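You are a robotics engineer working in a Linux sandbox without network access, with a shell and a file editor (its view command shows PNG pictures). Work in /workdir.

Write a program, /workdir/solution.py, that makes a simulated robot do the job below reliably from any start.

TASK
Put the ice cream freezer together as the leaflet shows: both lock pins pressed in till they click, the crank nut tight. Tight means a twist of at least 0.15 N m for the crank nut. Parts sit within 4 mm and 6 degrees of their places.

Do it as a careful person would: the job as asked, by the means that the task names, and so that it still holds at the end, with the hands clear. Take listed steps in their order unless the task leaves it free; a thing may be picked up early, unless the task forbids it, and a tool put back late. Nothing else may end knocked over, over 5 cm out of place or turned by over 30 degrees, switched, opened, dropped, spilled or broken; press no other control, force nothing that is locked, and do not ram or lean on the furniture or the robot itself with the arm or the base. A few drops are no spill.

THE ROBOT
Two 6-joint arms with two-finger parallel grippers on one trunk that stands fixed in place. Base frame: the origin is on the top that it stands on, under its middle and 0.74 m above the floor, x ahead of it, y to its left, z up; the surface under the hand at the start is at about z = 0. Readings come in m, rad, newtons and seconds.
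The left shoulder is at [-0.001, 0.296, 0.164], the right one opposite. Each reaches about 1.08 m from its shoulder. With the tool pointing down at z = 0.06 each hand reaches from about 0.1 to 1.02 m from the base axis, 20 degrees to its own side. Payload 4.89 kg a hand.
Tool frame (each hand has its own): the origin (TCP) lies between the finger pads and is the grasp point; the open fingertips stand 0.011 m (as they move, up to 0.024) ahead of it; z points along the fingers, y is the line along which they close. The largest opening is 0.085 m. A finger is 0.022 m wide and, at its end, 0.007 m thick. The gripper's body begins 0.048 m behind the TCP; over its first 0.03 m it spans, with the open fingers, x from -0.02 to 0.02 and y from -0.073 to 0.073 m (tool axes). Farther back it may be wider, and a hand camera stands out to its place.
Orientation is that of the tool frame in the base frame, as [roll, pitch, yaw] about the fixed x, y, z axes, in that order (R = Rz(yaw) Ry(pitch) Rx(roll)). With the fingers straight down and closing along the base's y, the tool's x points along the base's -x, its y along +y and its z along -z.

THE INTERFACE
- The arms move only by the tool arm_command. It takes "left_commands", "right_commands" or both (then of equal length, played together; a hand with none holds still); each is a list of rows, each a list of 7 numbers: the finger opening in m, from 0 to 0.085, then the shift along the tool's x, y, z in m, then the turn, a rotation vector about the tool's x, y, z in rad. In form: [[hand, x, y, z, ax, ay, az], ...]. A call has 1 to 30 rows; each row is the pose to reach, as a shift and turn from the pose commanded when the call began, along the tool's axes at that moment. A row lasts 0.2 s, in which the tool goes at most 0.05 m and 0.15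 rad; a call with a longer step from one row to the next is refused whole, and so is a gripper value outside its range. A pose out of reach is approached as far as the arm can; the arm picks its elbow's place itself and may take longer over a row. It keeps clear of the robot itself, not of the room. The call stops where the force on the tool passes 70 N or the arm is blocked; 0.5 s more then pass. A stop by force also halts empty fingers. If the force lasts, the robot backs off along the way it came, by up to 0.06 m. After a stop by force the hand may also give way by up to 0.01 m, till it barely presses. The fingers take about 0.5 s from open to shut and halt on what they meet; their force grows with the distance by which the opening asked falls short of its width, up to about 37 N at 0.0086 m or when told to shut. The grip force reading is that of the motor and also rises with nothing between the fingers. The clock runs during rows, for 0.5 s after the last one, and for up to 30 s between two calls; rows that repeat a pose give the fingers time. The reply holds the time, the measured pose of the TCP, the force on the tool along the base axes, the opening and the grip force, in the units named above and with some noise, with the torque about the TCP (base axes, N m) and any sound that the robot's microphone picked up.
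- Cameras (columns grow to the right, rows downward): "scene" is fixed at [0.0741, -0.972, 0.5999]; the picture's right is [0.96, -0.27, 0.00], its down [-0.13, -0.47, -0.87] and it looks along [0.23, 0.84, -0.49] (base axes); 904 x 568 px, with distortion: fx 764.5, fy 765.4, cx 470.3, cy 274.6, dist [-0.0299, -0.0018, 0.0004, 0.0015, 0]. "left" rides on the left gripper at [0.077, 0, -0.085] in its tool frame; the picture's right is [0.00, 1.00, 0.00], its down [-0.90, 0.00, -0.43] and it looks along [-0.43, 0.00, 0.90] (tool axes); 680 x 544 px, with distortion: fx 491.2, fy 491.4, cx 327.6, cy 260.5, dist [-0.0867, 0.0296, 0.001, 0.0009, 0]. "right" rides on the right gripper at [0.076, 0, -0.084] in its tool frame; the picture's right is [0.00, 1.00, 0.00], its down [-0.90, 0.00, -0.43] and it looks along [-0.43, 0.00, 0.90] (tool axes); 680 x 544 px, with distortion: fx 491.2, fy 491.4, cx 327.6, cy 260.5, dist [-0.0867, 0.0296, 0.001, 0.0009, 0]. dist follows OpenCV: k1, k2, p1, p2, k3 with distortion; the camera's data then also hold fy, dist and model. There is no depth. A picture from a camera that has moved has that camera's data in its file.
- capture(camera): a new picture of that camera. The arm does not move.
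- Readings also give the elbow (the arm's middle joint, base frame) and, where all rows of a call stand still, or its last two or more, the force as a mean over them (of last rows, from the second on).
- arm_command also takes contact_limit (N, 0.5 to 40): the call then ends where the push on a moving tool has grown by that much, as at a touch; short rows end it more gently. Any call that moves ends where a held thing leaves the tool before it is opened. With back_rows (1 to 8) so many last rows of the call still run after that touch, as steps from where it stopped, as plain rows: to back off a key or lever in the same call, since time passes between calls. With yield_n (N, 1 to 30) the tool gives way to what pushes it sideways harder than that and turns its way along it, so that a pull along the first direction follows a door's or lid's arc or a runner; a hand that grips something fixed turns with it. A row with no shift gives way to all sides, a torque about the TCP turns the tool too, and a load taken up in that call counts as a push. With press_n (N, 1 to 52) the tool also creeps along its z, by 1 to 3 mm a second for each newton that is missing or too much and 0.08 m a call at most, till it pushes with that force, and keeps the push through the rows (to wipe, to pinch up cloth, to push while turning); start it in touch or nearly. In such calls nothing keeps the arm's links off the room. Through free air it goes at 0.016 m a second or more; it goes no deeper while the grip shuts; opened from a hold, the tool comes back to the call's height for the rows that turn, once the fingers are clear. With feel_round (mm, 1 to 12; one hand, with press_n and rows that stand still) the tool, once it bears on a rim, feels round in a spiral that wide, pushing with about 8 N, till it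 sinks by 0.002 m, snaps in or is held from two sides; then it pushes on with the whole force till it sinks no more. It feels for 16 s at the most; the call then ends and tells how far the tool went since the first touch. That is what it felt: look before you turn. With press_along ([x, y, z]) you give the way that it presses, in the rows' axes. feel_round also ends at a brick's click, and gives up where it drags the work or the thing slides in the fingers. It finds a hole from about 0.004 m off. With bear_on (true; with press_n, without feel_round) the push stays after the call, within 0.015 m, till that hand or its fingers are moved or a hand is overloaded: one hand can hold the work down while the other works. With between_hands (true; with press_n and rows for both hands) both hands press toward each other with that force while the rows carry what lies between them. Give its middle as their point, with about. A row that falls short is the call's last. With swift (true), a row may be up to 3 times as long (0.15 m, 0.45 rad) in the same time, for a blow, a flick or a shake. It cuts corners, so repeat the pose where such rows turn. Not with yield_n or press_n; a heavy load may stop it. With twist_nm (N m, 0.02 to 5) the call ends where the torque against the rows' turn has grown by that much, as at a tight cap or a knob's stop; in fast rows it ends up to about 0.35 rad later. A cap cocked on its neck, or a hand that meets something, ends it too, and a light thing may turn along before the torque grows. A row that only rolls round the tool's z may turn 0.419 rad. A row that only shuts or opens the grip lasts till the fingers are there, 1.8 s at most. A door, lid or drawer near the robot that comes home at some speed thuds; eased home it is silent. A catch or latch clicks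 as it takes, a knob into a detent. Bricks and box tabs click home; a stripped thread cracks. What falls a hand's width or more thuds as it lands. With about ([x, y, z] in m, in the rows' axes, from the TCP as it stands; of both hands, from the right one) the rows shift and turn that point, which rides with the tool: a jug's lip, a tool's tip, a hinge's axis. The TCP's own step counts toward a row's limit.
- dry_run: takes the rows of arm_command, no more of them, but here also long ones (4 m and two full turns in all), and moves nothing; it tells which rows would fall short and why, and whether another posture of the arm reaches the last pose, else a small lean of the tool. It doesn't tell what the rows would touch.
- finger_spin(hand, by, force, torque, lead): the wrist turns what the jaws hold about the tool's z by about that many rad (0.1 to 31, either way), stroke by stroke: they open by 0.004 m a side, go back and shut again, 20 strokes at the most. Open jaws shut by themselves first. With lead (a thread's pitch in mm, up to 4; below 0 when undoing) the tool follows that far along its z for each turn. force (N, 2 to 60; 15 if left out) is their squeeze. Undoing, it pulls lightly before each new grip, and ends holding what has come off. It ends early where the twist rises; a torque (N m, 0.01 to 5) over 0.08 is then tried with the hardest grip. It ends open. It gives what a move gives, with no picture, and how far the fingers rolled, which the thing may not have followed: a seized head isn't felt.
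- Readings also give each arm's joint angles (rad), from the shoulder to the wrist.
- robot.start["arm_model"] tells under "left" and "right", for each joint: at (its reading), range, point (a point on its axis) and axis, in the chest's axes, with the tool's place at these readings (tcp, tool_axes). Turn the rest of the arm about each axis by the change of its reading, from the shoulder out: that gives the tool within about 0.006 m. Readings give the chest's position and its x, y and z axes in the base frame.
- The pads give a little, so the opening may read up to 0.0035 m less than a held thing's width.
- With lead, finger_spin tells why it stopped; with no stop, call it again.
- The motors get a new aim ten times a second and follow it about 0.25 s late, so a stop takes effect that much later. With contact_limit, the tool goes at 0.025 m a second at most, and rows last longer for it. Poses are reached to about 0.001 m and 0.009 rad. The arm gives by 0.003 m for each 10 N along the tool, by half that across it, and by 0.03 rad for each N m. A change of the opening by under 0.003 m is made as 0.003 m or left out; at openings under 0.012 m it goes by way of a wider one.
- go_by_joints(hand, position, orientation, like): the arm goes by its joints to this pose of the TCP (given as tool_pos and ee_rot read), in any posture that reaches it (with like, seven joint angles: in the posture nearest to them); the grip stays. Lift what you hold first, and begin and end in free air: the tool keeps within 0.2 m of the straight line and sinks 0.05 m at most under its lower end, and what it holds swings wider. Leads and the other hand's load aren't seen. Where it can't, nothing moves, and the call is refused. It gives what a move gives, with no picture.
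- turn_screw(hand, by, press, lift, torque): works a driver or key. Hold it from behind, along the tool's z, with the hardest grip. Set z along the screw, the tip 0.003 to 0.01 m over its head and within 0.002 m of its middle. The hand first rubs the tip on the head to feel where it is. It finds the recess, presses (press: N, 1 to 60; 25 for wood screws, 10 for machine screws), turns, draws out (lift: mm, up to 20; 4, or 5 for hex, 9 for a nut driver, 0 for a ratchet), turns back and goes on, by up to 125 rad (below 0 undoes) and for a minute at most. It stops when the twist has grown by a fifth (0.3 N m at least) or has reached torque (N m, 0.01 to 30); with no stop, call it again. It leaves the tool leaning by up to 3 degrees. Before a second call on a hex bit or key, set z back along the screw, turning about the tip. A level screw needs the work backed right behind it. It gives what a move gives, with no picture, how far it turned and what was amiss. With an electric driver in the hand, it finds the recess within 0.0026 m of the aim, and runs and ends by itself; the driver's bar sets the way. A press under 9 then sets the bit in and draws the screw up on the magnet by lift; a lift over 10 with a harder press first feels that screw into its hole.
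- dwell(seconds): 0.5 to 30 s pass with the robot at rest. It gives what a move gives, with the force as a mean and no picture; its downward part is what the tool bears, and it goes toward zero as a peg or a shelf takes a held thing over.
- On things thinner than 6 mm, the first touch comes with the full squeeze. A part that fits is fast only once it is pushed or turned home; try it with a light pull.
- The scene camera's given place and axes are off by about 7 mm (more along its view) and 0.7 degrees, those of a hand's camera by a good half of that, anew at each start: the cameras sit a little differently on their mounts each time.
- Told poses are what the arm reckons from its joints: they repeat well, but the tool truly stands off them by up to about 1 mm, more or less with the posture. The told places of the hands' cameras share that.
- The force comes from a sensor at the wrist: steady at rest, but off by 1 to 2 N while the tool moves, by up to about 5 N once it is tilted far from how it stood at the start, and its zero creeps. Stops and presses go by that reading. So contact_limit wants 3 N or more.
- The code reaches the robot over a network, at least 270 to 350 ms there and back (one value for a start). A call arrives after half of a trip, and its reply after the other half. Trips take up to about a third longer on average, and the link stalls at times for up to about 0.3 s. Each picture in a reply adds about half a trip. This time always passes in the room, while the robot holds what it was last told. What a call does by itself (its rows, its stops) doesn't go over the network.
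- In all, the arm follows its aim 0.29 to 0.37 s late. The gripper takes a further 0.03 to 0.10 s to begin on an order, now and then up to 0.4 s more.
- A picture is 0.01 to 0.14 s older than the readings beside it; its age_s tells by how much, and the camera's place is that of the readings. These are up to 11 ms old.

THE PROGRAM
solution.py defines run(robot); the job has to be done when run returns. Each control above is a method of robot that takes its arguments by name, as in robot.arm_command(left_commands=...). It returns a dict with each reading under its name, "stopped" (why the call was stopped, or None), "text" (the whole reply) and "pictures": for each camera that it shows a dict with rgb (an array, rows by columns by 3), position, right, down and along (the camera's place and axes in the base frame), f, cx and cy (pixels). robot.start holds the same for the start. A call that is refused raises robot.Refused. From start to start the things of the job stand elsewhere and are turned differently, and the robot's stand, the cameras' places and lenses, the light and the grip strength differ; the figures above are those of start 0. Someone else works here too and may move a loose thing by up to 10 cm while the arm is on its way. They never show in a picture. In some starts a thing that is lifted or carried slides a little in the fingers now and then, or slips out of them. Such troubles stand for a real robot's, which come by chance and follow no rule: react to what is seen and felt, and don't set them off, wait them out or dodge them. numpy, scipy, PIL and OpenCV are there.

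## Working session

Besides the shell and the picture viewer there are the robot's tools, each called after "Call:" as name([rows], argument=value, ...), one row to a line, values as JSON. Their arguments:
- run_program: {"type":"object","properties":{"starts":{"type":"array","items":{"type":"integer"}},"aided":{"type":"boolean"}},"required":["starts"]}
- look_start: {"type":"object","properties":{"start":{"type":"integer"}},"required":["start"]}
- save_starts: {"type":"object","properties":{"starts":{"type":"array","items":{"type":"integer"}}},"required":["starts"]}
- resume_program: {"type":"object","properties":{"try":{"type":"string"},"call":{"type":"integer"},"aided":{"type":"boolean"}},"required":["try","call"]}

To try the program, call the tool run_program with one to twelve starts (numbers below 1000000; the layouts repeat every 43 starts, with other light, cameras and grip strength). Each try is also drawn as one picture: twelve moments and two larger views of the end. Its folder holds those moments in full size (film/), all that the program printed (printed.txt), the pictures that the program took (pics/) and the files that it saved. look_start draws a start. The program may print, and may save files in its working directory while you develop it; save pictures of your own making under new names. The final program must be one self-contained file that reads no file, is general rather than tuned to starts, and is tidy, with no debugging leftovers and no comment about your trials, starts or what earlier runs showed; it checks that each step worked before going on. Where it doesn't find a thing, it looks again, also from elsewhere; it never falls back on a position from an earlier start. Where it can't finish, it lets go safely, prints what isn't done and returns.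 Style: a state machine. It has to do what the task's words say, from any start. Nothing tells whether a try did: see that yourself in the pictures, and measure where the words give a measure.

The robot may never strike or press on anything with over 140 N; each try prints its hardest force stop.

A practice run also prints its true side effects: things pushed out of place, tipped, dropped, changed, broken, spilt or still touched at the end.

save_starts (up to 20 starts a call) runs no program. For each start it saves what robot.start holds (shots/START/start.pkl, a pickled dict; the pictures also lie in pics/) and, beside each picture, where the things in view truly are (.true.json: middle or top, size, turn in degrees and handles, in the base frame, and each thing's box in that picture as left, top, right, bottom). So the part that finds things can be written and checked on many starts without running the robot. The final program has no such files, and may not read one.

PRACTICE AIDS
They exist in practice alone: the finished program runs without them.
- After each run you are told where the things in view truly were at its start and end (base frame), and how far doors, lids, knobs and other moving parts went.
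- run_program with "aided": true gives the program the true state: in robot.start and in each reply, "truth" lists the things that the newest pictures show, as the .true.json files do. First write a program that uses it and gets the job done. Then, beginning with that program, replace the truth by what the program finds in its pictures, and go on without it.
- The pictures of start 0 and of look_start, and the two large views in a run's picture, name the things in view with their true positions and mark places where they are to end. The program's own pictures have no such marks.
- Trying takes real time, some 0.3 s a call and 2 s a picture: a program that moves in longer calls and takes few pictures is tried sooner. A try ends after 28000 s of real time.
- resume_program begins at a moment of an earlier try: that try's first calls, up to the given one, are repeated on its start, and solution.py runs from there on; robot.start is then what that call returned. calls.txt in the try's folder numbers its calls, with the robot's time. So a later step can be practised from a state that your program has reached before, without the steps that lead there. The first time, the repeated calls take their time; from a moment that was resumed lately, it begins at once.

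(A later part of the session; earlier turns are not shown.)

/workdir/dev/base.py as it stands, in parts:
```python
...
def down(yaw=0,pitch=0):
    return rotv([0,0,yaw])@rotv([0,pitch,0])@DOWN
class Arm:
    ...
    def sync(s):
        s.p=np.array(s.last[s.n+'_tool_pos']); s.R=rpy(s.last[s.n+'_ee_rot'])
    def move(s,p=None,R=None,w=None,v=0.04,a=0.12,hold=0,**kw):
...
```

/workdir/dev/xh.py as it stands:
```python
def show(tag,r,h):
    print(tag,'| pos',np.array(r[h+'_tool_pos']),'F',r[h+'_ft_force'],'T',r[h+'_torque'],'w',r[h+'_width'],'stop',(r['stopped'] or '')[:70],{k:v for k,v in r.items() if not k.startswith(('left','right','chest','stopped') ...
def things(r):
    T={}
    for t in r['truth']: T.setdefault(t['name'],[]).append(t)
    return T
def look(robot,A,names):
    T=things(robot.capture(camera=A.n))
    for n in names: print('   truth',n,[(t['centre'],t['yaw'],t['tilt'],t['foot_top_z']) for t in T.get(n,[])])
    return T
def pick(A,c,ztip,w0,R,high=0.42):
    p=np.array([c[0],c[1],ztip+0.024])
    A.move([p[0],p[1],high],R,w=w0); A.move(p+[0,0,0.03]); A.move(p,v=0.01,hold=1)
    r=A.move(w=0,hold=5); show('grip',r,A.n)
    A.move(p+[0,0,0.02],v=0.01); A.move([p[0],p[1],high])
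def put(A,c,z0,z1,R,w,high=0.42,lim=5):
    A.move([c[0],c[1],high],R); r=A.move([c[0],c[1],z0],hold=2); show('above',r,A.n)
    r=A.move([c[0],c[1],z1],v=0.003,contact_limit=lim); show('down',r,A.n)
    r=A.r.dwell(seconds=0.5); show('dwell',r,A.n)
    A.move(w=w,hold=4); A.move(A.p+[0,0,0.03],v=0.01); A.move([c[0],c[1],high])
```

```bash
cd /workdir && cut -c1-220 runs/018_start68/printed.txt
```

```text
     can:144/t0/z16 crank:-139/t4/z199 nut:136/t0/z226 tub:-88/t0/z0
2.269 -3.84
press | pos [0.3669 0.0868 0.2541] F [-0.1, -1.9, 11.1] T [-0.04, 0.2, 0.02] w 0.0296 stop  {'time_s': 402.7}
turn | pos [0.3668 0.0863 0.2537] F [-0.7, -2.0, 10.6] T [-0.22, -0.07, 0.03] w 0.0296 stop  {'time_s': 405.2}
None 2.1
     can:144/t0/z16 crank:-140/t4/z199 nut:15/t0/z226 tub:-88/t0/z0
back | pos [0.3666 0.0861 0.2522] F [0.8, 0.9, 0.4] T [-0.1, 0.1, 0.0] w 0.0296 stop  {'time_s': 413.5}
5.585 -0.349
press | pos [0.3668 0.0863 0.2521] F [-0.5, -0.3, 13.3] T [-0.2, 0.15, 0.0] w 0.0296 stop  {'time_s': 415.3}
turn | pos [0.3669 0.0864 0.2508] F [-0.7, -1.5, 13.1] T [-0.1, 0.21, 0.02] w 0.0296 stop  {'time_s': 419.8}
None 5.3999999999999995
     can:144/t0/z16 crank:-140/t4/z199 nut:66/t0/z225 tub:-88/t0/z0
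back | pos [0.3662 0.0862 0.2481] F [0.4, 0.8, 0.2] T [-0.1, 0.06, 0.02] w 0.0296 stop  {'time_s': 427.2}
5.76 -0.349
press | pos [0.3663 0.0864 0.2481] F [-1.1, -0.8, 10.9] T [-0.2, 0.14, 0.01] w 0.0296 stop  {'time_s': 428.9}
turn | pos [0.3668 0.0862 0.2473] F [-0.7, -0.8, 10.9] T [-0.18, 0.25, 0.03] w 0.0296 stop  {'time_s': 433.5}
None 5.3999999999999995
     can:144/t0/z16 crank:-140/t4/z199 nut:117/t0/z224 tub:-88/t0/z0
back | pos [0.3668 0.0865 0.245 ] F [0.8, 1.0, 0.9] T [-0.1, 0.12, 0.01] w 0.0296 stop  {'time_s': 440.9}
5.76 -0.175
press | pos [0.3668 0.0863 0.2449] F [0.7, 1.6, 11.7] T [-0.15, 0.17, 0.0] w 0.0296 stop  {'time_s': 442.6}
turn | pos [0.3669 0.0866 0.2437] F [0.2, -0.5, 13.1] T [-0.15, 0.3, 0.03] w 0.0296 stop  {'time_s': 447.1}
None 5.3999999999999995
     can:144/t0/z16 crank:-140/t4/z199 nut:167/t0/z223 tub:-88/t0/z0
back | pos [0.3667 0.0864 0.2415] F [0.8, 0.7, 1.0] T [-0.05, 0.14, 0.03] w 0.0296 stop  {'time_s': 454.1}
5.061 -0.873
press | pos [0.3669 0.0863 0.2414] F [0.2, 1.2, 13.9] T [-0.2, 0.21, 0.01] w 0.0296 stop  {'time_s': 455.9}
turn | pos [0.367  0.0864 0.2405] F [-0.1, 0.6, 11.5] T [-0.26, -0.03, 0.03] w 0.0296 stop  {'time_s': 460.0}
None 4.8
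     can:144/t0/z16 crank:-141/t4/z199 nut:-108/t0/z222 tub:-88/t0/z0
back | pos [0.3663 0.0868 0.2382] F [0.5, 0.1, -0.1] T [-0.04, 0.07, 0.03] w 0.0296 stop  {'time_s': 467.4}
5.76 -0.175
press | pos [0.3664 0.0869 0.2381] F [-1.4, -1.3, 13.2] T [-0.16, 0.12, 0.01] w 0.0296 stop  {'time_s': 469.2}
turn | pos [0.3666 0.0866 0.2373] F [0.6, -1.1, 10.8] T [-0.21, 0.12, 0.05] w 0.0296 stop  {'time_s': 473.7}
None 5.3999999999999995
     can:144/t0/z16 crank:-141/t4/z199 nut:-57/t0/z221 tub:-88/t0/z0
back | pos [0.3666 0.0866 0.237 ] F [1.4, 0.9, 4.6] T [0.28, 0.01, 0.01] w 0.0296 stop  {'time_s': 480.7}
5.061 -0.873
press | pos [0.3666 0.0866 0.237 ] F [0.8, 0.5, 10.8] T [0.21, 0.08, 0.0] w 0.0296 stop  {'time_s': 482.5}
turn | pos [0.366  0.0862 0.2368] F [0.3, -1.0, 12.4] T [-0.28, 0.49, 0.11] w 0.0296 stop  {'time_s': 486.6}
None 4.8
     can:144/t0/z16 crank:143/t4/z199 nut:29/t0/z220 tub:-88/t0/z0
back | pos [0.3659 0.0862 0.2354] F [0.4, 0.5, -0.5] T [-0.11, 0.11, 0.03] w 0.0296 stop  {'time_s': 493.6}
5.061 -0.873
press | pos [0.3661 0.0864 0.2353] F [-1.2, -1.0, 13.0] T [-0.23, 0.17, 0.01] w 0.0296 stop  {'time_s': 495.4}
turn | pos [0.3671 0.0863 0.2361] F [-0.1, 0.6, 12.2] T [-0.31, -0.25, 0.13] w 0.0296 stop  {'time_s': 499.5}
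None 4.8
     can:143/t0/z16 crank:-83/t4/z199 nut:114/t1/z220 tub:-88/t0/z0
back | pos [0.3661 0.0864 0.2327] F [0.4, 0.1, 0.1] T [0.07, 0.1, -0.01] w 0.0292 stop  {'time_s': 506.9}
5.76 -0.175
press | pos [0.3664 0.0866 0.2326] F [-0.4, -0.6, 10.6] T [-0.03, 0.18, 0.0] w 0.0292 stop  {'time_s': 508.6}
turn | pos [0.367  0.0866 0.2315] F [0.5, -2.2, 13.3] T [-0.1, 0.18, 0.02] w 0.0292 stop  {'time_s': 513.2}
None 5.3999999999999995
     can:143/t0/z16 crank:-84/t2/z202 nut:172/t0/z219 tub:-88/t0/z0
back | pos [0.367  0.0865 0.2292] F [0.5, 0.2, 1.0] T [0.02, -0.02, 0.0] w 0.0292 stop  {'time_s': 520.2}
dwell | pos [0.367  0.0865 0.2292] F [0.8, 0.3, 0.9] T [0.0, 0.03, -0.01] w 0.0292 stop  {'time_s': 521.5}
press | pos [0.3672 0.0866 0.2291] F [-0.5, -1.2, 10.9] T [-0.05, 0.09, -0.01] w 0.0292 stop  {'time_s': 523.7}
turn | pos [0.367  0.0861 0.229 ] F [0.4, -1.2, 11.8] T [-0.13, 0.18, 0.03] w 0.0292 stop  {'time_s': 526.1}
     can:143/t0/z16 crank:167/t2/z202 nut:-44/t0/z219 tub:-88/t0/z0
turn | pos [0.3669 0.0861 0.229 ] F [0.0, -0.8, 14.2] T [-0.14, 0.19, 0.0] w 0.0292 stop  {'time_s': 528.9}
     can:143/t0/z16 crank:164/t2/z202 nut:-56/t0/z219 tub:-88/t0/z0
turn | pos [0.3668 0.0862 0.2289] F [-0.3, -0.8, 13.8] T [-0.25, 0.14, 0.02] w 0.0292 stop  {'time_s': 531.7}
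     can:143/t0/z16 crank:152/t2/z202 nut:-67/t0/z219 tub:-88/t0/z0
press | pos [0.367  0.0863 0.2289] F [-0.9, -1.4, 20.0] T [-0.22, 0.19, 0.02] w 0.0292 stop  {'time_s': 534.4}
turn | pos [0.367  0.0864 0.2288] F [-0.6, -1.9, 20.4] T [-0.16, 0.26, 0.05] w 0.0292 stop  {'time_s': 536.9}
     can:143/t0/z16 crank:141/t2/z203 nut:-79/t0/z219 tub:-88/t0/z0
turn | pos [0.3666 0.0866 0.2287] F [0.2, -2.9, 20.5] T [-0.09, 0.19, 0.03] w 0.0292 stop  {'time_s': 539.8}
     can:143/t0/z16 crank:130/t1/z203 nut:-90/t0/z219 tub:-88/t0/z0
turn | pos [0.3668 0.0863 0.2287] F [0.0, -0.3, 19.9] T [0.07, 0.19, 0.02] w 0.0292 stop  {'time_s': 542.6}
     can:143/t0/z16 crank:119/t1/z203 nut:-102/t0/z219 tub:-88/t0/z0
press | pos [0.367  0.0864 0.2278] F [-0.5, -1.4, 28.2] T [-0.01, 0.03, -0.03] w 0.0299 stop  {'time_s': 545.2}
turn | pos [0.3669 0.0867 0.2265] F [-1.5, -1.4, 30.7] T [-0.06, 0.17, 0.0] w 0.0296 stop  {'time_s': 547.6}
     can:143/t0/z16 crank:105/t1/z203 nut:-111/t0/z219 tub:-88/t0/z0
turn | pos [0.3669 0.0866 0.2263] F [-0.7, -3.7, 29.4] T [-0.13, 0.17, 0.06] w 0.0296 stop  {'time_s': 550.4}
     can:143/t0/z16 crank:94/t1/z203 nut:-122/t0/z219 tub:-88/t0/z0
turn | pos [0.3667 0.0868 0.2262] F [-1.7, -0.4, 28.4] T [-0.03, 0.19, 0.06] w 0.0296 stop  {'time_s': 553.3}
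     can:143/t0/z16 crank:82/t1/z203 nut:-134/t0/z219 tub:-88/t0/z0
```

```bash
cd /workdir
cat > dev/x8.py <<'E'
ALL=['dasher','cream can','freezer crank','crank nut','freezer tub']
def look(robot,A,names,cam=None):
    T=things(robot.capture(camera=cam or A.n))
    print('    ',' '.join(f"{n.split()[-1]}:{t['yaw']:.0f}/t{t['tilt']}/z{t['foot_top_z'][0]*1000:.0f}" for n in names for t in T.get(n,[]))); return T
def run(robot):
    R=Arm(robot,'right'); A=R; L=Arm(robot,'left'); L.w=0.05; h=np.array([0.3668,0.0868,0])
    def rows(rs,**k):
        r=robot.arm_command(right_commands=[[float(x) for x in q] for q in rs],**k); A.last=r; A.sync(); return r
    print(robot.start['right_ee_rot'],robot.start['right_joint angles'])
    A.move(h+[0,0,0.33],down(np.radians(84)),w=0.04); A.move(h+[0,0,0.249],v=0.01); A.move(w=0,hold=4); A.move(R=down(np.radians(84-37)),hold=2)
    T=look(robot,A,ALL); cy=np.radians(T['freezer crank'][0]['yaw']); u=np.array([np.cos(cy),np.sin(cy),0])
    V=down(cy+np.pi,-np.radians(52)); k=h+u*0.075+[0,0,0.24]; p=k-V[:,2]*0.012
    L.move([0.4,0.4,0.42],down(-0.5),w=0.03); r=L.move(p+u*0.1+[0,0,0.05],V); r=L.move(p,v=0.005,contact_limit=4); show('fork',r,'left'); print(p)
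    look(robot,L,ALL)
    for k in range(14):
        r=rows([[0,0,0,0,0,0,0.02*(i+1)] for i in range(5)]+[[0,0,0,0,0,0,0.1]]*2); show('turn',r,'right'); print('    L',r['left_ft_force']); look(robot,L,ALL)
        if abs(r['right_torque'][2])>0.5: break
    r=rows([[0.04,0,0,0,0,0,0]]*3); show('open',r,'right'); look(robot,L,ALL)
E
cat dev/base.py dev/xh.py dev/x8.py > solution.py
```

```text
(no output)
```

Call:
resume_program(try="016_start68", call=195, aided=true)

```text
start 68: the program ran to its end; ended at 827 s after 39 calls; force stops 0; side effects: none; picture: runs/019_start68/film.png
truly, at the start (base frame, m): freezer tub middle [0.367, 0.086, 0.094], turned -88.0 degrees; cream can middle [0.534, 0.508, 0.064], turned 146.0 degrees; dasher middle [0.387, 0.39, 0.104], turned -98.0 degrees; can lid middle [0.234, 0.296, 0.015], turned 80.0 degrees; freezer bridge middle [0.499, -0.205, 0.009], turned -73.0 degrees; bearing bush middle [0.294, -0.303, 0.012], turned -10.0 degrees; freezer crank middle [0.28, -0.116, 0.026], turned 165.0 degrees; lock pin middle [0.513, -0.016, 0.011], turned -106.0 degrees; lock pin middle [0.304, -0.441, 0.011], turned 145.0 degrees; crank nut middle [0.152, -0.054, 0.012], turned -142.0 degrees; leaflet middle [0.681, 0.095, 0.133], turned -90.0 degrees; pin holder middle [0.375, -0.18, 0.015], turned -90.0 degrees
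truly, at the end (base frame, m): freezer tub middle [0.367, 0.086, 0.094], turned -88.0 degrees; cream can middle [0.366, 0.087, 0.08], turned 142.0 degrees; can lid middle [0.366, 0.087, 0.15], turned 77.0 degrees; freezer bridge middle [0.366, 0.087, 0.185], turned -88.0 degrees; bearing bush middle [0.367, 0.087, 0.192], turned -12.0 degrees; freezer crank middle [0.344, 0.117, 0.231], turned 127.0 degrees; lock pin middle [0.37, -0.014, 0.186], turned -90.0 degrees; lock pin middle [0.364, 0.186, 0.186], turned -170.0 degrees; crank nut middle [0.367, 0.088, 0.231], turned 39.0 degrees; leaflet middle [0.681, 0.095, 0.133], turned -90.0 degrees; pin holder middle [0.375, -0.18, 0.015], turned -90.0 degrees
[0.3748 0.0786 0.2692] F [0.0, 0.4, -0.4] T [-0.06, 0.01, -0.01] w 0.0 stop  {'time_s': 801.8}
    L [0.1, 1.6, 0.2]
     can:142/t0/z16 crank:127/t0/z205 nut:39/t0/z219 tub:-88/t0/z0
turn | pos [0.3761 0.0769 0.2692] F [0.3, 0.5, -0.3] T [-0.06, 0.05, 0.0] w 0.0 stop  {'time_s': 803.8}
    L [0.0, 1.4, 0.3]
     can:142/t0/z16 crank:127/t0/z205 nut:39/t0/z219 tub:-88/t0/z0
turn | pos [0.3786 0.0751 0.2692] F [-0.3, 0.1, -0.5] T [-0.02, -0.02, -0.03] w 0.0 stop  {'time_s': 805.8}
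    L [-0.2, 1.6, 0.1]
     can:142/t0/z16 crank:127/t0/z205 nut:39/t0/z219 tub:-88/t0/z0
turn | pos [0.3803 0.073  0.2694] F [0.3, 0.6, -0.5] T [-0.09, 0.05, 0.01] w 0.0 stop  {'time_s': 807.9}
    L [-0.3, 1.7, 0.5]
     can:142/t0/z16 crank:127/t0/z205 nut:39/t0/z219 tub:-88/t0/z0
turn | pos [0.3818 0.0711 0.2691] F [0.2, 0.3, -0.6] T [-0.06, 0.04, 0.0] w 0.0 stop  {'time_s': 810.0}
    L [-0.1, 1.5, 0.3]
     can:142/t0/z16 crank:127/t0/z205 nut:39/t0/z219 tub:-88/t0/z0
turn | pos [0.3834 0.0691 0.2692] F [0.5, 0.7, -0.6] T [-0.12, 0.1, 0.01] w 0.0 stop  {'time_s': 812.0}
    L [-0.1, 1.6, 0.1]
     can:142/t0/z16 crank:127/t0/z205 nut:39/t0/z219 tub:-88/t0/z0
turn | pos [0.3859 0.0667 0.2692] F [0.0, 0.8, -0.4] T [-0.11, 0.03, 0.02] w 0.0 stop  {'time_s': 814.0}
    L [-0.3, 1.5, 0.4]
     can:142/t0/z16 crank:127/t0/z205 nut:39/t0/z219 tub:-88/t0/z0
turn | pos [0.3874 0.0648 0.2689] F [0.4, 0.3, -0.4] T [-0.05, 0.09, -0.01] w 0.0 stop  {'time_s': 816.0}
    L [-0.1, 1.6, 0.4]
     can:142/t0/z16 crank:127/t0/z205 nut:39/t0/z219 tub:-88/t0/z0
turn | pos [0.3887 0.0632 0.2689] F [0.0, 0.7, -0.4] T [-0.1, 0.02, 0.0] w 0.0 stop  {'time_s': 818.0}
    L [0.0, 1.6, 0.3]
     can:142/t0/z16 crank:127/t0/z205 nut:39/t0/z219 tub:-88/t0/z0
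turn | pos [0.3909 0.061  0.2688] F [0.2, 0.3, -0.3] T [-0.04, 0.06, 0.0] w 0.0 stop  {'time_s': 820.1}
    L [0.1, 1.8, 0.1]
     can:142/t0/z16 crank:127/t0/z205 nut:39/t0/z219 tub:-88/t0/z0
turn | pos [0.392  0.0582 0.2685] F [0.0, 0.5, -0.4] T [-0.06, 0.03, -0.01] w 0.0 stop  {'time_s': 822.1}
    L [-0.3, 1.6, 0.3]
     can:142/t0/z16 crank:127/t0/z205 nut:39/t0/z219 tub:-88/t0/z0
turn | pos [0.3935 0.0563 0.2688] F [-0.1, 0.5, -0.4] T [-0.08, 0.02, -0.03] w 0.0 stop  {'time_s': 824.2}
    L [0.0, 1.6, 0.3]
     can:142/t0/z16 crank:127/t0/z205 nut:39/t0/z219 tub:-88/t0/z0
open | pos [0.3945 0.0558 0.2694] F [0.5, 0.6, -0.7] T [-0.08, 0.1, 0.02] w 0.0399 stop  {'time_s': 826.4}
     can:142/t0/z16 crank:127/t0/z205 nut:39/t0/z219 tub:-88/t0/z0
```

```bash
cd /workdir && cut -c1-220 runs/019_start68/printed.txt
```

```text
[3.135, 0.009, 1.38] [0.803, 0.206, 0.0, 1.323, 1.525, 1.581, 2.562]
     can:142/t0/z16 crank:127/t0/z205 nut:39/t0/z219 tub:-88/t0/z0
fork | pos [0.3695 0.2536 0.2664] F [0.0, 1.6, 0.1] T [-0.17, -0.03, -0.09] w 0.0296 stop  {'time_s': 795.5}
[0.316  0.1542 0.2474]
     can:142/t0/z16 crank:127/t0/z205 nut:39/t0/z219 tub:-88/t0/z0
turn | pos [0.3708 0.083  0.2684] F [0.4, 0.6, -0.4] T [-0.08, 0.07, 0.0] w 0.0 stop  {'time_s': 797.5}
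    L [0.0, 1.6, 0.2]
     can:142/t0/z16 crank:127/t0/z205 nut:39/t0/z219 tub:-88/t0/z0
turn | pos [0.3723 0.0809 0.2693] F [0.0, 1.2, -0.4] T [-0.16, -0.01, 0.01] w 0.0 stop  {'time_s': 799.6}
    L [-0.2, 1.8, 0.2]
     can:142/t0/z16 crank:127/t0/z205 nut:39/t0/z219 tub:-88/t0/z0
turn | pos [0.3748 0.0786 0.2692] F [0.0, 0.4, -0.4] T [-0.06, 0.01, -0.01] w 0.0 stop  {'time_s': 801.8}
    L [0.1, 1.6, 0.2]
     can:142/t0/z16 crank:127/t0/z205 nut:39/t0/z219 tub:-88/t0/z0
turn | pos [0.3761 0.0769 0.2692] F [0.3, 0.5, -0.3] T [-0.06, 0.05, 0.0] w 0.0 stop  {'time_s': 803.8}
    L [0.0, 1.4, 0.3]
     can:142/t0/z16 crank:127/t0/z205 nut:39/t0/z219 tub:-88/t0/z0
turn | pos [0.3786 0.0751 0.2692] F [-0.3, 0.1, -0.5] T [-0.02, -0.02, -0.03] w 0.0 stop  {'time_s': 805.8}
    L [-0.2, 1.6, 0.1]
     can:142/t0/z16 crank:127/t0/z205 nut:39/t0/z219 tub:-88/t0/z0
turn | pos [0.3803 0.073  0.2694] F [0.3, 0.6, -0.5] T [-0.09, 0.05, 0.01] w 0.0 stop  {'time_s': 807.9}
    L [-0.3, 1.7, 0.5]
     can:142/t0/z16 crank:127/t0/z205 nut:39/t0/z219 tub:-88/t0/z0
turn | pos [0.3818 0.0711 0.2691] F [0.2, 0.3, -0.6] T [-0.06, 0.04, 0.0] w 0.0 stop  {'time_s': 810.0}
    L [-0.1, 1.5, 0.3]
     can:142/t0/z16 crank:127/t0/z205 nut:39/t0/z219 tub:-88/t0/z0
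turn | pos [0.3834 0.0691 0.2692] F [0.5, 0.7, -0.6] T [-0.12, 0.1, 0.01] w 0.0 stop  {'time_s': 812.0}
    L [-0.1, 1.6, 0.1]
     can:142/t0/z16 crank:127/t0/z205 nut:39/t0/z219 tub:-88/t0/z0
turn | pos [0.3859 0.0667 0.2692] F [0.0, 0.8, -0.4] T [-0.11, 0.03, 0.02] w 0.0 stop  {'time_s': 814.0}
    L [-0.3, 1.5, 0.4]
     can:142/t0/z16 crank:127/t0/z205 nut:39/t0/z219 tub:-88/t0/z0
turn | pos [0.3874 0.0648 0.2689] F [0.4, 0.3, -0.4] T [-0.05, 0.09, -0.01] w 0.0 stop  {'time_s': 816.0}
    L [-0.1, 1.6, 0.4]
     can:142/t0/z16 crank:127/t0/z205 nut:39/t0/z219 tub:-88/t0/z0
turn | pos [0.3887 0.0632 0.2689] F [0.0, 0.7, -0.4] T [-0.1, 0.02, 0.0] w 0.0 stop  {'time_s': 818.0}
    L [0.0, 1.6, 0.3]
     can:142/t0/z16 crank:127/t0/z205 nut:39/t0/z219 tub:-88/t0/z0
turn | pos [0.3909 0.061  0.2688] F [0.2, 0.3, -0.3] T [-0.04, 0.06, 0.0] w 0.0 stop  {'time_s': 820.1}
    L [0.1, 1.8, 0.1]
     can:142/t0/z16 crank:127/t0/z205 nut:39/t0/z219 tub:-88/t0/z0
turn | pos [0.392  0.0582 0.2685] F [0.0, 0.5, -0.4] T [-0.06, 0.03, -0.01] w 0.0 stop  {'time_s': 822.1}
    L [-0.3, 1.6, 0.3]
     can:142/t0/z16 crank:127/t0/z205 nut:39/t0/z219 tub:-88/t0/z0
turn | pos [0.3935 0.0563 0.2688] F [-0.1, 0.5, -0.4] T [-0.08, 0.02, -0.03] w 0.0 stop  {'time_s': 824.2}
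    L [0.0, 1.6, 0.3]
     can:142/t0/z16 crank:127/t0/z205 nut:39/t0/z219 tub:-88/t0/z0
open | pos [0.3945 0.0558 0.2694] F [0.5, 0.6, -0.7] T [-0.08, 0.1, 0.02] w 0.0399 stop  {'time_s': 826.4}
     can:142/t0/z16 crank:127/t0/z205 nut:39/t0/z219 tub:-88/t0/z0
```

```bash
cd /workdir && sed -i 's/np.radians(84))/np.radians(39))/; s/np.radians(84-37)/np.radians(39-37)/' dev/x8.py && cat dev/base.py dev/xh.py dev/x8.py > solution.py
```

```text
(no output)
```

Call:
resume_program(try="016_start68", call=195, aided=true)

```text
start 68: the program ran to its end; ended at 844 s after 39 calls; force stops 0; side effects: ice crank is still touched; picture: runs/020_start68/film.png
truly, at the start (base frame, m): freezer tub middle [0.367, 0.086, 0.094], turned -88.0 degrees; cream can middle [0.534, 0.508, 0.064], turned 146.0 degrees; dasher middle [0.387, 0.39, 0.104], turned -98.0 degrees; can lid middle [0.234, 0.296, 0.015], turned 80.0 degrees; freezer bridge middle [0.499, -0.205, 0.009], turned -73.0 degrees; bearing bush middle [0.294, -0.303, 0.012], turned -10.0 degrees; freezer crank middle [0.28, -0.116, 0.026], turned 165.0 degrees; lock pin middle [0.513, -0.016, 0.011], turned -106.0 degrees; lock pin middle [0.304, -0.441, 0.011], turned 145.0 degrees; crank nut middle [0.152, -0.054, 0.012], turned -142.0 degrees; leaflet middle [0.681, 0.095, 0.133], turned -90.0 degrees; pin holder middle [0.375, -0.18, 0.015], turned -90.0 degrees
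truly, at the end (base frame, m): freezer tub middle [0.367, 0.086, 0.094], turned -88.0 degrees; cream can middle [0.366, 0.087, 0.08], turned 142.0 degrees; can lid middle [0.366, 0.087, 0.15], turned 77.0 degrees; freezer bridge middle [0.366, 0.087, 0.185], turned -88.0 degrees; bearing bush middle [0.367, 0.087, 0.192], turned -12.0 degrees; freezer crank middle [0.367, 0.124, 0.231], turned 88.0 degrees; lock pin middle [0.37, -0.014, 0.186], turned -90.0 degrees; lock pin middle [0.364, 0.186, 0.186], turned -170.0 degrees; crank nut middle [0.366, 0.087, 0.231], turned -76.0 degrees; leaflet middle [0.681, 0.095, 0.133], turned -90.0 degrees; pin holder middle [0.375, -0.18, 0.015], turned -90.0 degrees
5, 0.2] T [-0.09, 0.06, 0.12] w 0.0296 stop  {'time_s': 809.7}
    L [3.4, 2.2, 1.2]
     can:142/t0/z16 crank:88/t0/z205 nut:-15/t0/z219 tub:-88/t0/z0
turn | pos [0.3658 0.0871 0.2492] F [-1.0, 0.7, -0.7] T [-0.05, 0.03, 0.12] w 0.0296 stop  {'time_s': 812.5}
    L [3.8, 2.1, 1.2]
     can:142/t0/z16 crank:88/t0/z205 nut:-20/t0/z219 tub:-88/t0/z0
turn | pos [0.3658 0.087  0.2492] F [-1.0, 0.9, -0.5] T [-0.06, 0.04, 0.14] w 0.0296 stop  {'time_s': 815.3}
    L [3.7, 2.3, 1.5]
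     can:142/t0/z16 crank:88/t0/z205 nut:-26/t0/z219 tub:-88/t0/z0
turn | pos [0.3659 0.087  0.2492] F [-2.4, 1.3, -0.5] T [-0.04, 0.09, 0.16] w 0.0296 stop  {'time_s': 818.2}
    L [4.7, 2.1, 1.4]
     can:142/t0/z16 crank:88/t0/z205 nut:-32/t0/z219 tub:-88/t0/z0
turn | pos [0.366  0.087  0.2492] F [-2.2, 1.4, -0.2] T [-0.04, 0.1, 0.19] w 0.0296 stop  {'time_s': 821.1}
    L [4.9, 1.8, 1.2]
     can:142/t0/z16 crank:88/t0/z205 nut:-37/t0/z219 tub:-88/t0/z0
turn | pos [0.3658 0.0871 0.2492] F [-1.0, 1.4, -0.7] T [-0.11, 0.04, 0.23] w 0.0296 stop  {'time_s': 823.9}
    L [4.7, 2.1, 1.1]
     can:142/t0/z16 crank:88/t0/z205 nut:-43/t0/z219 tub:-88/t0/z0
turn | pos [0.3658 0.087  0.2491] F [-2.7, 0.8, -0.5] T [0.01, 0.09, 0.22] w 0.0296 stop  {'time_s': 826.7}
    L [5.3, 1.7, 1.1]
     can:142/t0/z16 crank:88/t0/z205 nut:-49/t0/z219 tub:-88/t0/z0
turn | pos [0.3658 0.087  0.2491] F [-3.3, 1.3, 0.2] T [-0.01, 0.05, 0.25] w 0.0296 stop  {'time_s': 829.6}
    L [5.6, 1.8, 0.8]
     can:142/t0/z16 crank:88/t0/z205 nut:-54/t0/z219 tub:-88/t0/z0
turn | pos [0.3658 0.087  0.2491] F [-3.2, 1.8, -0.2] T [-0.12, 0.05, 0.27] w 0.0296 stop  {'time_s': 832.4}
    L [6.1, 1.8, 0.8]
     can:142/t0/z16 crank:88/t0/z205 nut:-60/t0/z219 tub:-88/t0/z0
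turn | pos [0.3658 0.0871 0.2491] F [-3.3, 1.7, -0.7] T [-0.09, 0.04, 0.31] w 0.0296 stop  {'time_s': 835.2}
    L [6.2, 1.9, 0.6]
     can:142/t0/z16 crank:88/t0/z205 nut:-66/t0/z219 tub:-88/t0/z0
turn | pos [0.3658 0.0871 0.2491] F [-3.5, 1.5, -0.4] T [-0.05, 0.01, 0.3] w 0.0296 stop  {'time_s': 838.0}
    L [6.3, 1.8, 0.8]
     can:142/t0/z16 crank:88/t0/z205 nut:-71/t0/z219 tub:-88/t0/z0
turn | pos [0.3657 0.0872 0.2491] F [-3.8, 1.6, -0.4] T [-0.07, -0.03, 0.33] w 0.0296 stop  {'time_s': 840.9}
    L [6.7, 2.0, 0.8]
     can:142/t0/z16 crank:87/t0/z205 nut:-77/t0/z219 tub:-88/t0/z0
open | pos [0.3669 0.0866 0.2492] F [0.1, 0.7, -0.6] T [-0.1, 0.01, 0.0] w 0.0399 stop  {'time_s': 843.1}
     can:142/t0/z16 crank:88/t0/z205 nut:-76/t0/z219 tub:-88/t0/z0
```

```bash
cd /workdir && head -14 runs/020_start68/printed.txt | cut -c1-200; ls runs/020_start68/pics | tail -4
```

```text
[3.135, 0.009, 1.38] [0.803, 0.206, 0.0, 1.323, 1.525, 1.581, 2.562]
     can:142/t0/z16 crank:91/t0/z205 nut:2/t0/z219 tub:-88/t0/z0
fork | pos [0.3647 0.1714 0.2476] F [2.1, 2.6, 1.5] T [-0.1, 0.18, -0.26] w 0.0296 stop  {'time_s': 801.1}
[0.3653 0.1712 0.2474]
     can:142/t0/z16 crank:91/t0/z205 nut:3/t0/z219 tub:-88/t0/z0
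turn | pos [0.366  0.0873 0.2493] F [-0.4, 0.6, -0.5] T [-0.08, 0.05, 0.05] w 0.0296 stop  {'time_s': 804.0}
    L [3.1, 2.5, 1.2]
     can:142/t0/z16 crank:88/t0/z205 nut:-3/t0/z219 tub:-88/t0/z0
turn | pos [0.3662 0.0871 0.2492] F [-0.5, 0.6, -0.9] T [-0.06, 0.08, 0.08] w 0.0296 stop  {'time_s': 806.8}
    L [3.1, 2.1, 1.2]
     can:142/t0/z16 crank:89/t0/z205 nut:-9/t0/z219 tub:-88/t0/z0
turn | pos [0.366  0.0871 0.2492] F [-0.8, 0.5, 0.2] T [-0.09, 0.06, 0.12] w 0.0296 stop  {'time_s': 809.7}
    L [3.4, 2.2, 1.2]
     can:142/t0/z16 crank:88/t0/z205 nut:-15/t0/z219 tub:-88/t0/z0
285_left.json
285_left.png
287_left.json
287_left.png
```

View /workdir/runs/020_start68/film.png

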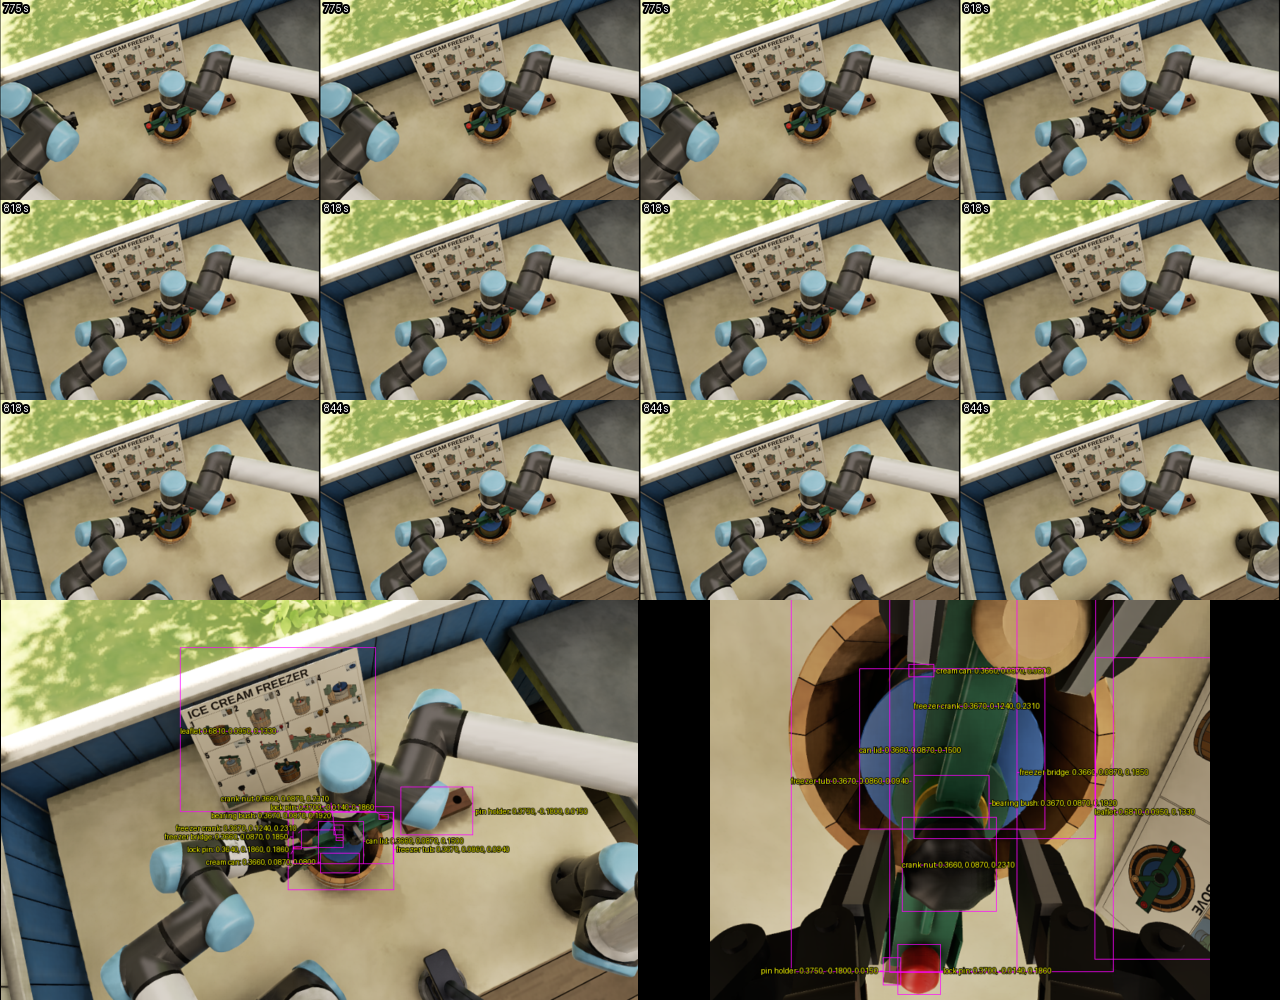

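```bash
cd /workdir && tail -2 runs/020_start68/calls.txt
cat > dev/x9.py <<'E'
ALL=['freezer crank','crank nut','freezer tub']
def look(robot,A,names,cam=None):
    T=things(robot.capture(camera=cam or A.n))
    print('    ',' '.join(f"{n.split()[-1]}:{t['yaw']:.0f}/t{t['tilt']}/z{t['foot_top_z'][0]*1000:.0f}" for n in names for t in T.get(n,[]))); return T
def run(robot):
    R=Arm(robot,'right'); A=R; L=Arm(robot,'left')
    def rows(rs,**k):
        r=robot.arm_command(right_commands=[[float(x) for x in q] for q in rs],**k); A.last=r; A.sync(); return r
    rows([[0.04,0,0,0,0,0,-0.39*(i+1)] for i in range(8)]+[[0,0,0,0,0,0,-np.pi]]*3)
    for k in range(5):
        r=rows([[0,0,0,0,0,0,-0.02*(i+1)] for i in range(4)]+[[0,0,0,0,0,0,-0.08]]*2); print('undo',r['right_torque'][2],r.get('heard'))
    look(robot,L,ALL)
    for k in range(14):
        r=rows([[0,0,0,0,0,0,0.05*(i+1)] for i in range(5)]+[[0,0,0,0,0,0,0.25]]*2); print('turn',r['right_torque'][2],r.get('heard'),r['left_ft_force'])
        if abs(r['right_torque'][2])>1.0: break
    look(robot,L,ALL)
E
cat dev/base.py dev/xh.py dev/x9.py > solution.py
```

```text
233 843.1 s arm_command
234 843.5 s capture
```

Call:
resume_program(try="020_start68", call=233, aided=true)

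```text
start 68: the program ran to its end; ended at 891 s after 22 calls; force stops 0; side effects: ice crank is still touched; ice knob is still touched; picture: runs/021_start68/film.png
truly, at the start (base frame, m): freezer tub middle [0.367, 0.086, 0.094], turned -88.0 degrees; cream can middle [0.534, 0.508, 0.064], turned 146.0 degrees; dasher middle [0.387, 0.39, 0.104], turned -98.0 degrees; can lid middle [0.234, 0.296, 0.015], turned 80.0 degrees; freezer bridge middle [0.499, -0.205, 0.009], turned -73.0 degrees; bearing bush middle [0.294, -0.303, 0.012], turned -10.0 degrees; freezer crank middle [0.28, -0.116, 0.026], turned 165.0 degrees; lock pin middle [0.513, -0.016, 0.011], turned -106.0 degrees; lock pin middle [0.304, -0.441, 0.011], turned 145.0 degrees; crank nut middle [0.152, -0.054, 0.012], turned -142.0 degrees; leaflet middle [0.681, 0.095, 0.133], turned -90.0 degrees; pin holder middle [0.375, -0.18, 0.015], turned -90.0 degrees
truly, at the end (base frame, m): freezer tub middle [0.367, 0.086, 0.094], turned -88.0 degrees; cream can middle [0.367, 0.087, 0.08], turned 142.0 degrees; can lid middle [0.367, 0.087, 0.15], turned 77.0 degrees; freezer bridge middle [0.366, 0.087, 0.185], turned -88.0 degrees; bearing bush middle [0.366, 0.087, 0.192], turned -11.0 degrees; freezer crank middle [0.368, 0.124, 0.231], turned 86.0 degrees; lock pin middle [0.37, -0.014, 0.186], turned -90.0 degrees; lock pin middle [0.364, 0.186, 0.186], turned -170.0 degrees; crank nut middle [0.365, 0.088, 0.231], turned -153.0 degrees; leaflet middle [0.681, 0.095, 0.133], turned -90.0 degrees; pin holder middle [0.375, -0.18, 0.015], turned -90.0 degrees
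undo -0.24 None
undo -0.21 None
undo -0.21 None
undo -0.21 None
undo -0.22 None
     crank:94/t0/z205 nut:-46/t0/z219 tub:-88/t0/z0
turn 0.28 None [5.5, 2.2, 0.3]
turn 0.31 None [5.8, 1.8, 0.4]
turn 0.38 None [6.6, 1.8, 0.1]
turn 0.45 None [7.5, 1.6, 0.1]
turn 0.48 None [8.4, 1.0, 0.0]
turn 0.52 None [8.4, 1.0, 0.0]
turn 0.57 None [9.2, 0.9, 0.1]
turn 0.43 None [7.9, 1.3, 0.9]
turn 0.49 None [8.4, 1.7, 0.5]
turn 0.39 None [7.6, 2.3, 0.9]
turn 0.6 None [10.0, 1.8, 0.1]
turn 0.37 None [7.1, 3.0, 0.6]
turn 0.56 None [9.5, 2.8, -0.9]
turn 0.49 None [8.8, 3.4, -0.8]
     crank:86/t1/z204 nut:-153/t1/z219 tub:-88/t0/z0
```

```bash
cd /workdir
python - <<'E'
import pickle,numpy as np
np.set_printoptions(precision=2,suppress=True,linewidth=200)
for s in range(33):
    d=pickle.load(open(f'shots/{s}/start.pkl','rb'))
    print(s,*[np.array(d[h+k]) for h in('left','right') for k in('_tool_pos','_joint angles')],np.array(d['arm_model']['left']['point'][0]),np.array(d['chest position']))
E
```

```text
0 [0.56 0.02 0.32] [0.46 0.32 0.   1.27 1.59 1.57 0.46] [ 0.44 -0.45  0.3 ] [-0.43 -0.32  0.    1.97  1.65  1.57 -0.43] [0.06 0.42 0.  ] [-0.    0.    0.16]
1 [0.53 0.2  0.29] [0.18 0.02 0.   1.68 1.71 1.57 0.18] [ 0.53 -0.19  0.35] [0.21 0.04 0.   1.54 1.57 1.57 0.21] [0.06 0.42 0.  ] [-0.    0.    0.16]
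2 [0.52 0.2  0.37] [0.18 0.01 0.   1.5  1.5  1.57 0.18] [ 0.49 -0.26  0.3 ] [ 0.05 -0.11  0.    1.8   1.68  1.57  0.05] [0.06 0.42 0.  ] [0.   0.   0.16]
3 [0.56 0.08 0.32] [0.38 0.22 0.   1.39 1.61 1.57 0.38] [ 0.42 -0.37  0.4 ] [-0.23 -0.34  0.    1.72  1.38  1.57 -0.23] [0.06 0.42 0.  ] [-0.    0.    0.16]
4 [0.53 0.18 0.31] [0.21 0.05 0.   1.61 1.66 1.57 0.21] [ 0.52 -0.22  0.37] [ 0.14 -0.03  0.    1.55  1.52  1.57  0.14] [0.06 0.42 0.  ] [ 0.   -0.    0.16]
5 [0.53 0.39 0.36] [-0.23 -0.09  0.    1.62  1.52  1.57 -0.24] [ 0.53 -0.17  0.35] [0.23 0.06 0.   1.51 1.57 1.57 0.23] [0.06 0.42 0.  ] [0.   0.   0.16]
6 [0.56 0.53 0.35] [-0.48  0.01  0.    1.54  1.55  1.57 -0.48] [ 0.56 -0.04  0.32] [0.43 0.29 0.   1.31 1.6  1.57 0.43] [0.06 0.42 0.  ] [-0.    0.    0.16]
7 [0.54 0.15 0.32] [0.26 0.1  0.   1.55 1.65 1.57 0.26] [ 0.62 -0.52  0.35] [-0.41  0.14  0.    1.43  1.57  1.57 -0.41] [0.06 0.42 0.  ] [-0.   -0.    0.16]
8 [0.53 0.19 0.32] [0.19 0.03 0.   1.61 1.64 1.57 0.2 ] [ 0.65 -0.28  0.32] [0.01 0.24 0.   1.37 1.61 1.57 0.01] [0.06 0.42 0.  ] [0.   0.   0.16]
9 [0.56 0.07 0.32] [0.39 0.23 0.   1.37 1.6  1.57 0.39] [ 0.18 -0.77  0.32] [-1.62 -0.36  0.    1.93  1.57  1.57 -1.62] [0.06 0.42 0.  ] [-0.   -0.    0.16]
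10 [0.59 0.19 0.34] [0.17 0.17 0.   1.42 1.58 1.57 0.18] [ 0.65 -0.37  0.29] [-0.15  0.21  0.    1.48  1.68  1.57 -0.15] [0.06 0.42 0.  ] [0.   0.   0.16]
11 [0.55 0.09 0.33] [0.36 0.21 0.   1.39 1.6  1.57 0.37] [ 0.35 -0.72  0.29] [-1.12 -0.21  0.    1.9   1.69  1.57 -1.12] [0.06 0.42 0.  ] [0.   0.   0.16]
12 [0.54 0.16 0.36] [0.25 0.09 0.   1.45 1.53 1.57 0.25] [ 0.56 -0.32  0.37] [-0.07  0.01  0.    1.51  1.52  1.57 -0.07] [0.06 0.42 0.  ] [-0.    0.    0.16]
13 [0.52 0.21 0.31] [ 0.16 -0.01  0.    1.68  1.67  1.57  0.16] [ 0.62 -0.36  0.33] [-0.13  0.13  0.    1.47  1.6   1.57 -0.13] [0.06 0.42 0.  ] [0.   0.   0.16]
14 [0.47 0.08 0.37] [0.44 0.06 0.   1.45 1.51 1.57 0.44] [ 0.51 -0.43  0.3 ] [-0.34 -0.15  0.    1.82  1.67  1.57 -0.34] [0.06 0.42 0.  ] [ 0.   -0.    0.16]
15 [0.51 0.23 0.36] [ 0.12 -0.05  0.    1.59  1.54  1.57  0.12] [ 0.51 -0.24  0.33] [ 0.11 -0.06  0.    1.67  1.61  1.57  0.11] [0.06 0.42 0.  ] [-0.    0.    0.16]
16 [0.55 0.26 0.37] [0.06 0.02 0.   1.5  1.51 1.57 0.06] [ 0.54 -0.14  0.35] [0.28 0.12 0.   1.44 1.55 1.57 0.28] [0.06 0.42 0.  ] [0.   0.   0.16]
17 [0.59 0.12 0.3 ] [0.28 0.25 0.   1.41 1.66 1.57 0.28] [ 0.63 -0.45  0.29] [-0.29  0.16  0.    1.53  1.69  1.57 -0.29] [0.06 0.42 0.  ] [-0.   -0.    0.16]
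18 [0.47 0.06 0.4 ] [0.48 0.11 0.   1.32 1.43 1.57 0.48] [ 0.46 -0.42  0.32] [-0.34 -0.28  0.    1.87  1.59  1.57 -0.34] [0.06 0.42 0.  ] [-0.   -0.    0.16]
19 [0.56 0.01 0.33] [0.47 0.34 0.   1.22 1.55 1.57 0.47] [ 0.48 -0.49  0.4 ] [-0.49 -0.21  0.    1.62  1.42  1.57 -0.49] [0.06 0.42 0.  ] [-0.   -0.    0.16]
20 [0.62 0.01 0.3 ] [0.44 0.46 0.   1.12 1.59 1.57 0.44] [ 0.44 -0.51  0.33] [-0.59 -0.31  0.    1.88  1.57  1.57 -0.59] [0.06 0.42 0.  ] [ 0.   -0.    0.16]
21 [0.45 0.34 0.4 ] [-0.14 -0.28  0.    1.67  1.4   1.57 -0.14] [ 0.46 -0.11  0.39] [ 0.38 -0.01  0.    1.46  1.45  1.57  0.38] [0.06 0.42 0.  ] [0.   0.   0.16]
22 [0.55 0.09 0.33] [0.36 0.21 0.   1.39 1.6  1.57 0.36] [ 0.63 -0.42  0.33] [-0.24  0.15  0.    1.45  1.6   1.57 -0.24] [0.06 0.42 0.  ] [ 0.   -0.    0.16]
23 [0.56 0.07 0.31] [0.4  0.25 0.   1.39 1.63 1.57 0.4 ] [ 0.54 -0.39  0.35] [-0.22 -0.06  0.    1.62  1.56  1.57 -0.22] [0.06 0.42 0.  ] [0.   0.   0.16]
24 [0.56 0.06 0.35] [0.41 0.26 0.   1.26 1.52 1.57 0.41] [ 0.55 -0.44  0.32] [-0.32 -0.05  0.    1.7   1.64  1.57 -0.32] [0.06 0.42 0.  ] [-0.    0.    0.16]
25 [0.53 0.19 0.36] [0.2  0.03 0.   1.51 1.54 1.57 0.2 ] [ 0.58 -0.38  0.34] [-0.19  0.02  0.    1.55  1.58  1.57 -0.19] [0.06 0.42 0.  ] [0.   0.   0.16]
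26 [0.46 0.11 0.39] [ 0.38 -0.01  0.    1.48  1.47  1.57  0.38] [ 0.49 -0.28  0.39] [ 0.01 -0.15  0.    1.6   1.45  1.57  0.01] [0.06 0.42 0.  ] [0.   0.   0.16]
27 [0.5  0.42 0.32] [-0.31 -0.17  0.    1.79  1.62  1.57 -0.31] [ 0.55 -0.09  0.31] [0.36 0.21 0.   1.45 1.66 1.57 0.36] [0.06 0.42 0.  ] [-0.    0.    0.16]
28 [0.51 0.24 0.37] [ 0.1  -0.07  0.    1.59  1.52  1.57  0.1 ] [ 0.52 -0.22  0.39] [ 0.14 -0.03  0.    1.48  1.45  1.57  0.14] [0.06 0.42 0.  ] [ 0.   -0.    0.16]
29 [0.53 0.2  0.38] [0.19 0.02 0.   1.46 1.48 1.57 0.19] [ 0.5  -0.26  0.35] [ 0.07 -0.1   0.    1.65  1.54  1.57  0.07] [0.06 0.42 0.  ] [ 0.   -0.    0.16]
30 [0.54 0.16 0.33] [0.25 0.08 0.   1.53 1.61 1.57 0.24] [ 0.49 -0.27  0.31] [ 0.04 -0.13  0.    1.79  1.66  1.57  0.04] [0.06 0.42 0.  ] [-0.   -0.    0.16]
31 [0.47 0.09 0.38] [0.42 0.03 0.   1.47 1.5  1.57 0.42] [ 0.61 -0.31  0.32] [-0.05  0.12  0.    1.53  1.65  1.57 -0.05] [0.06 0.42 0.  ] [-0.   -0.    0.16]
32 [0.53 0.2  0.34] [0.18 0.02 0.   1.57 1.59 1.57 0.18] [ 0.65 -0.28  0.27] [0.01 0.26 0.   1.47 1.73 1.57 0.01] [0.06 0.42 0.  ] [ 0.   -0.    0.16]
```

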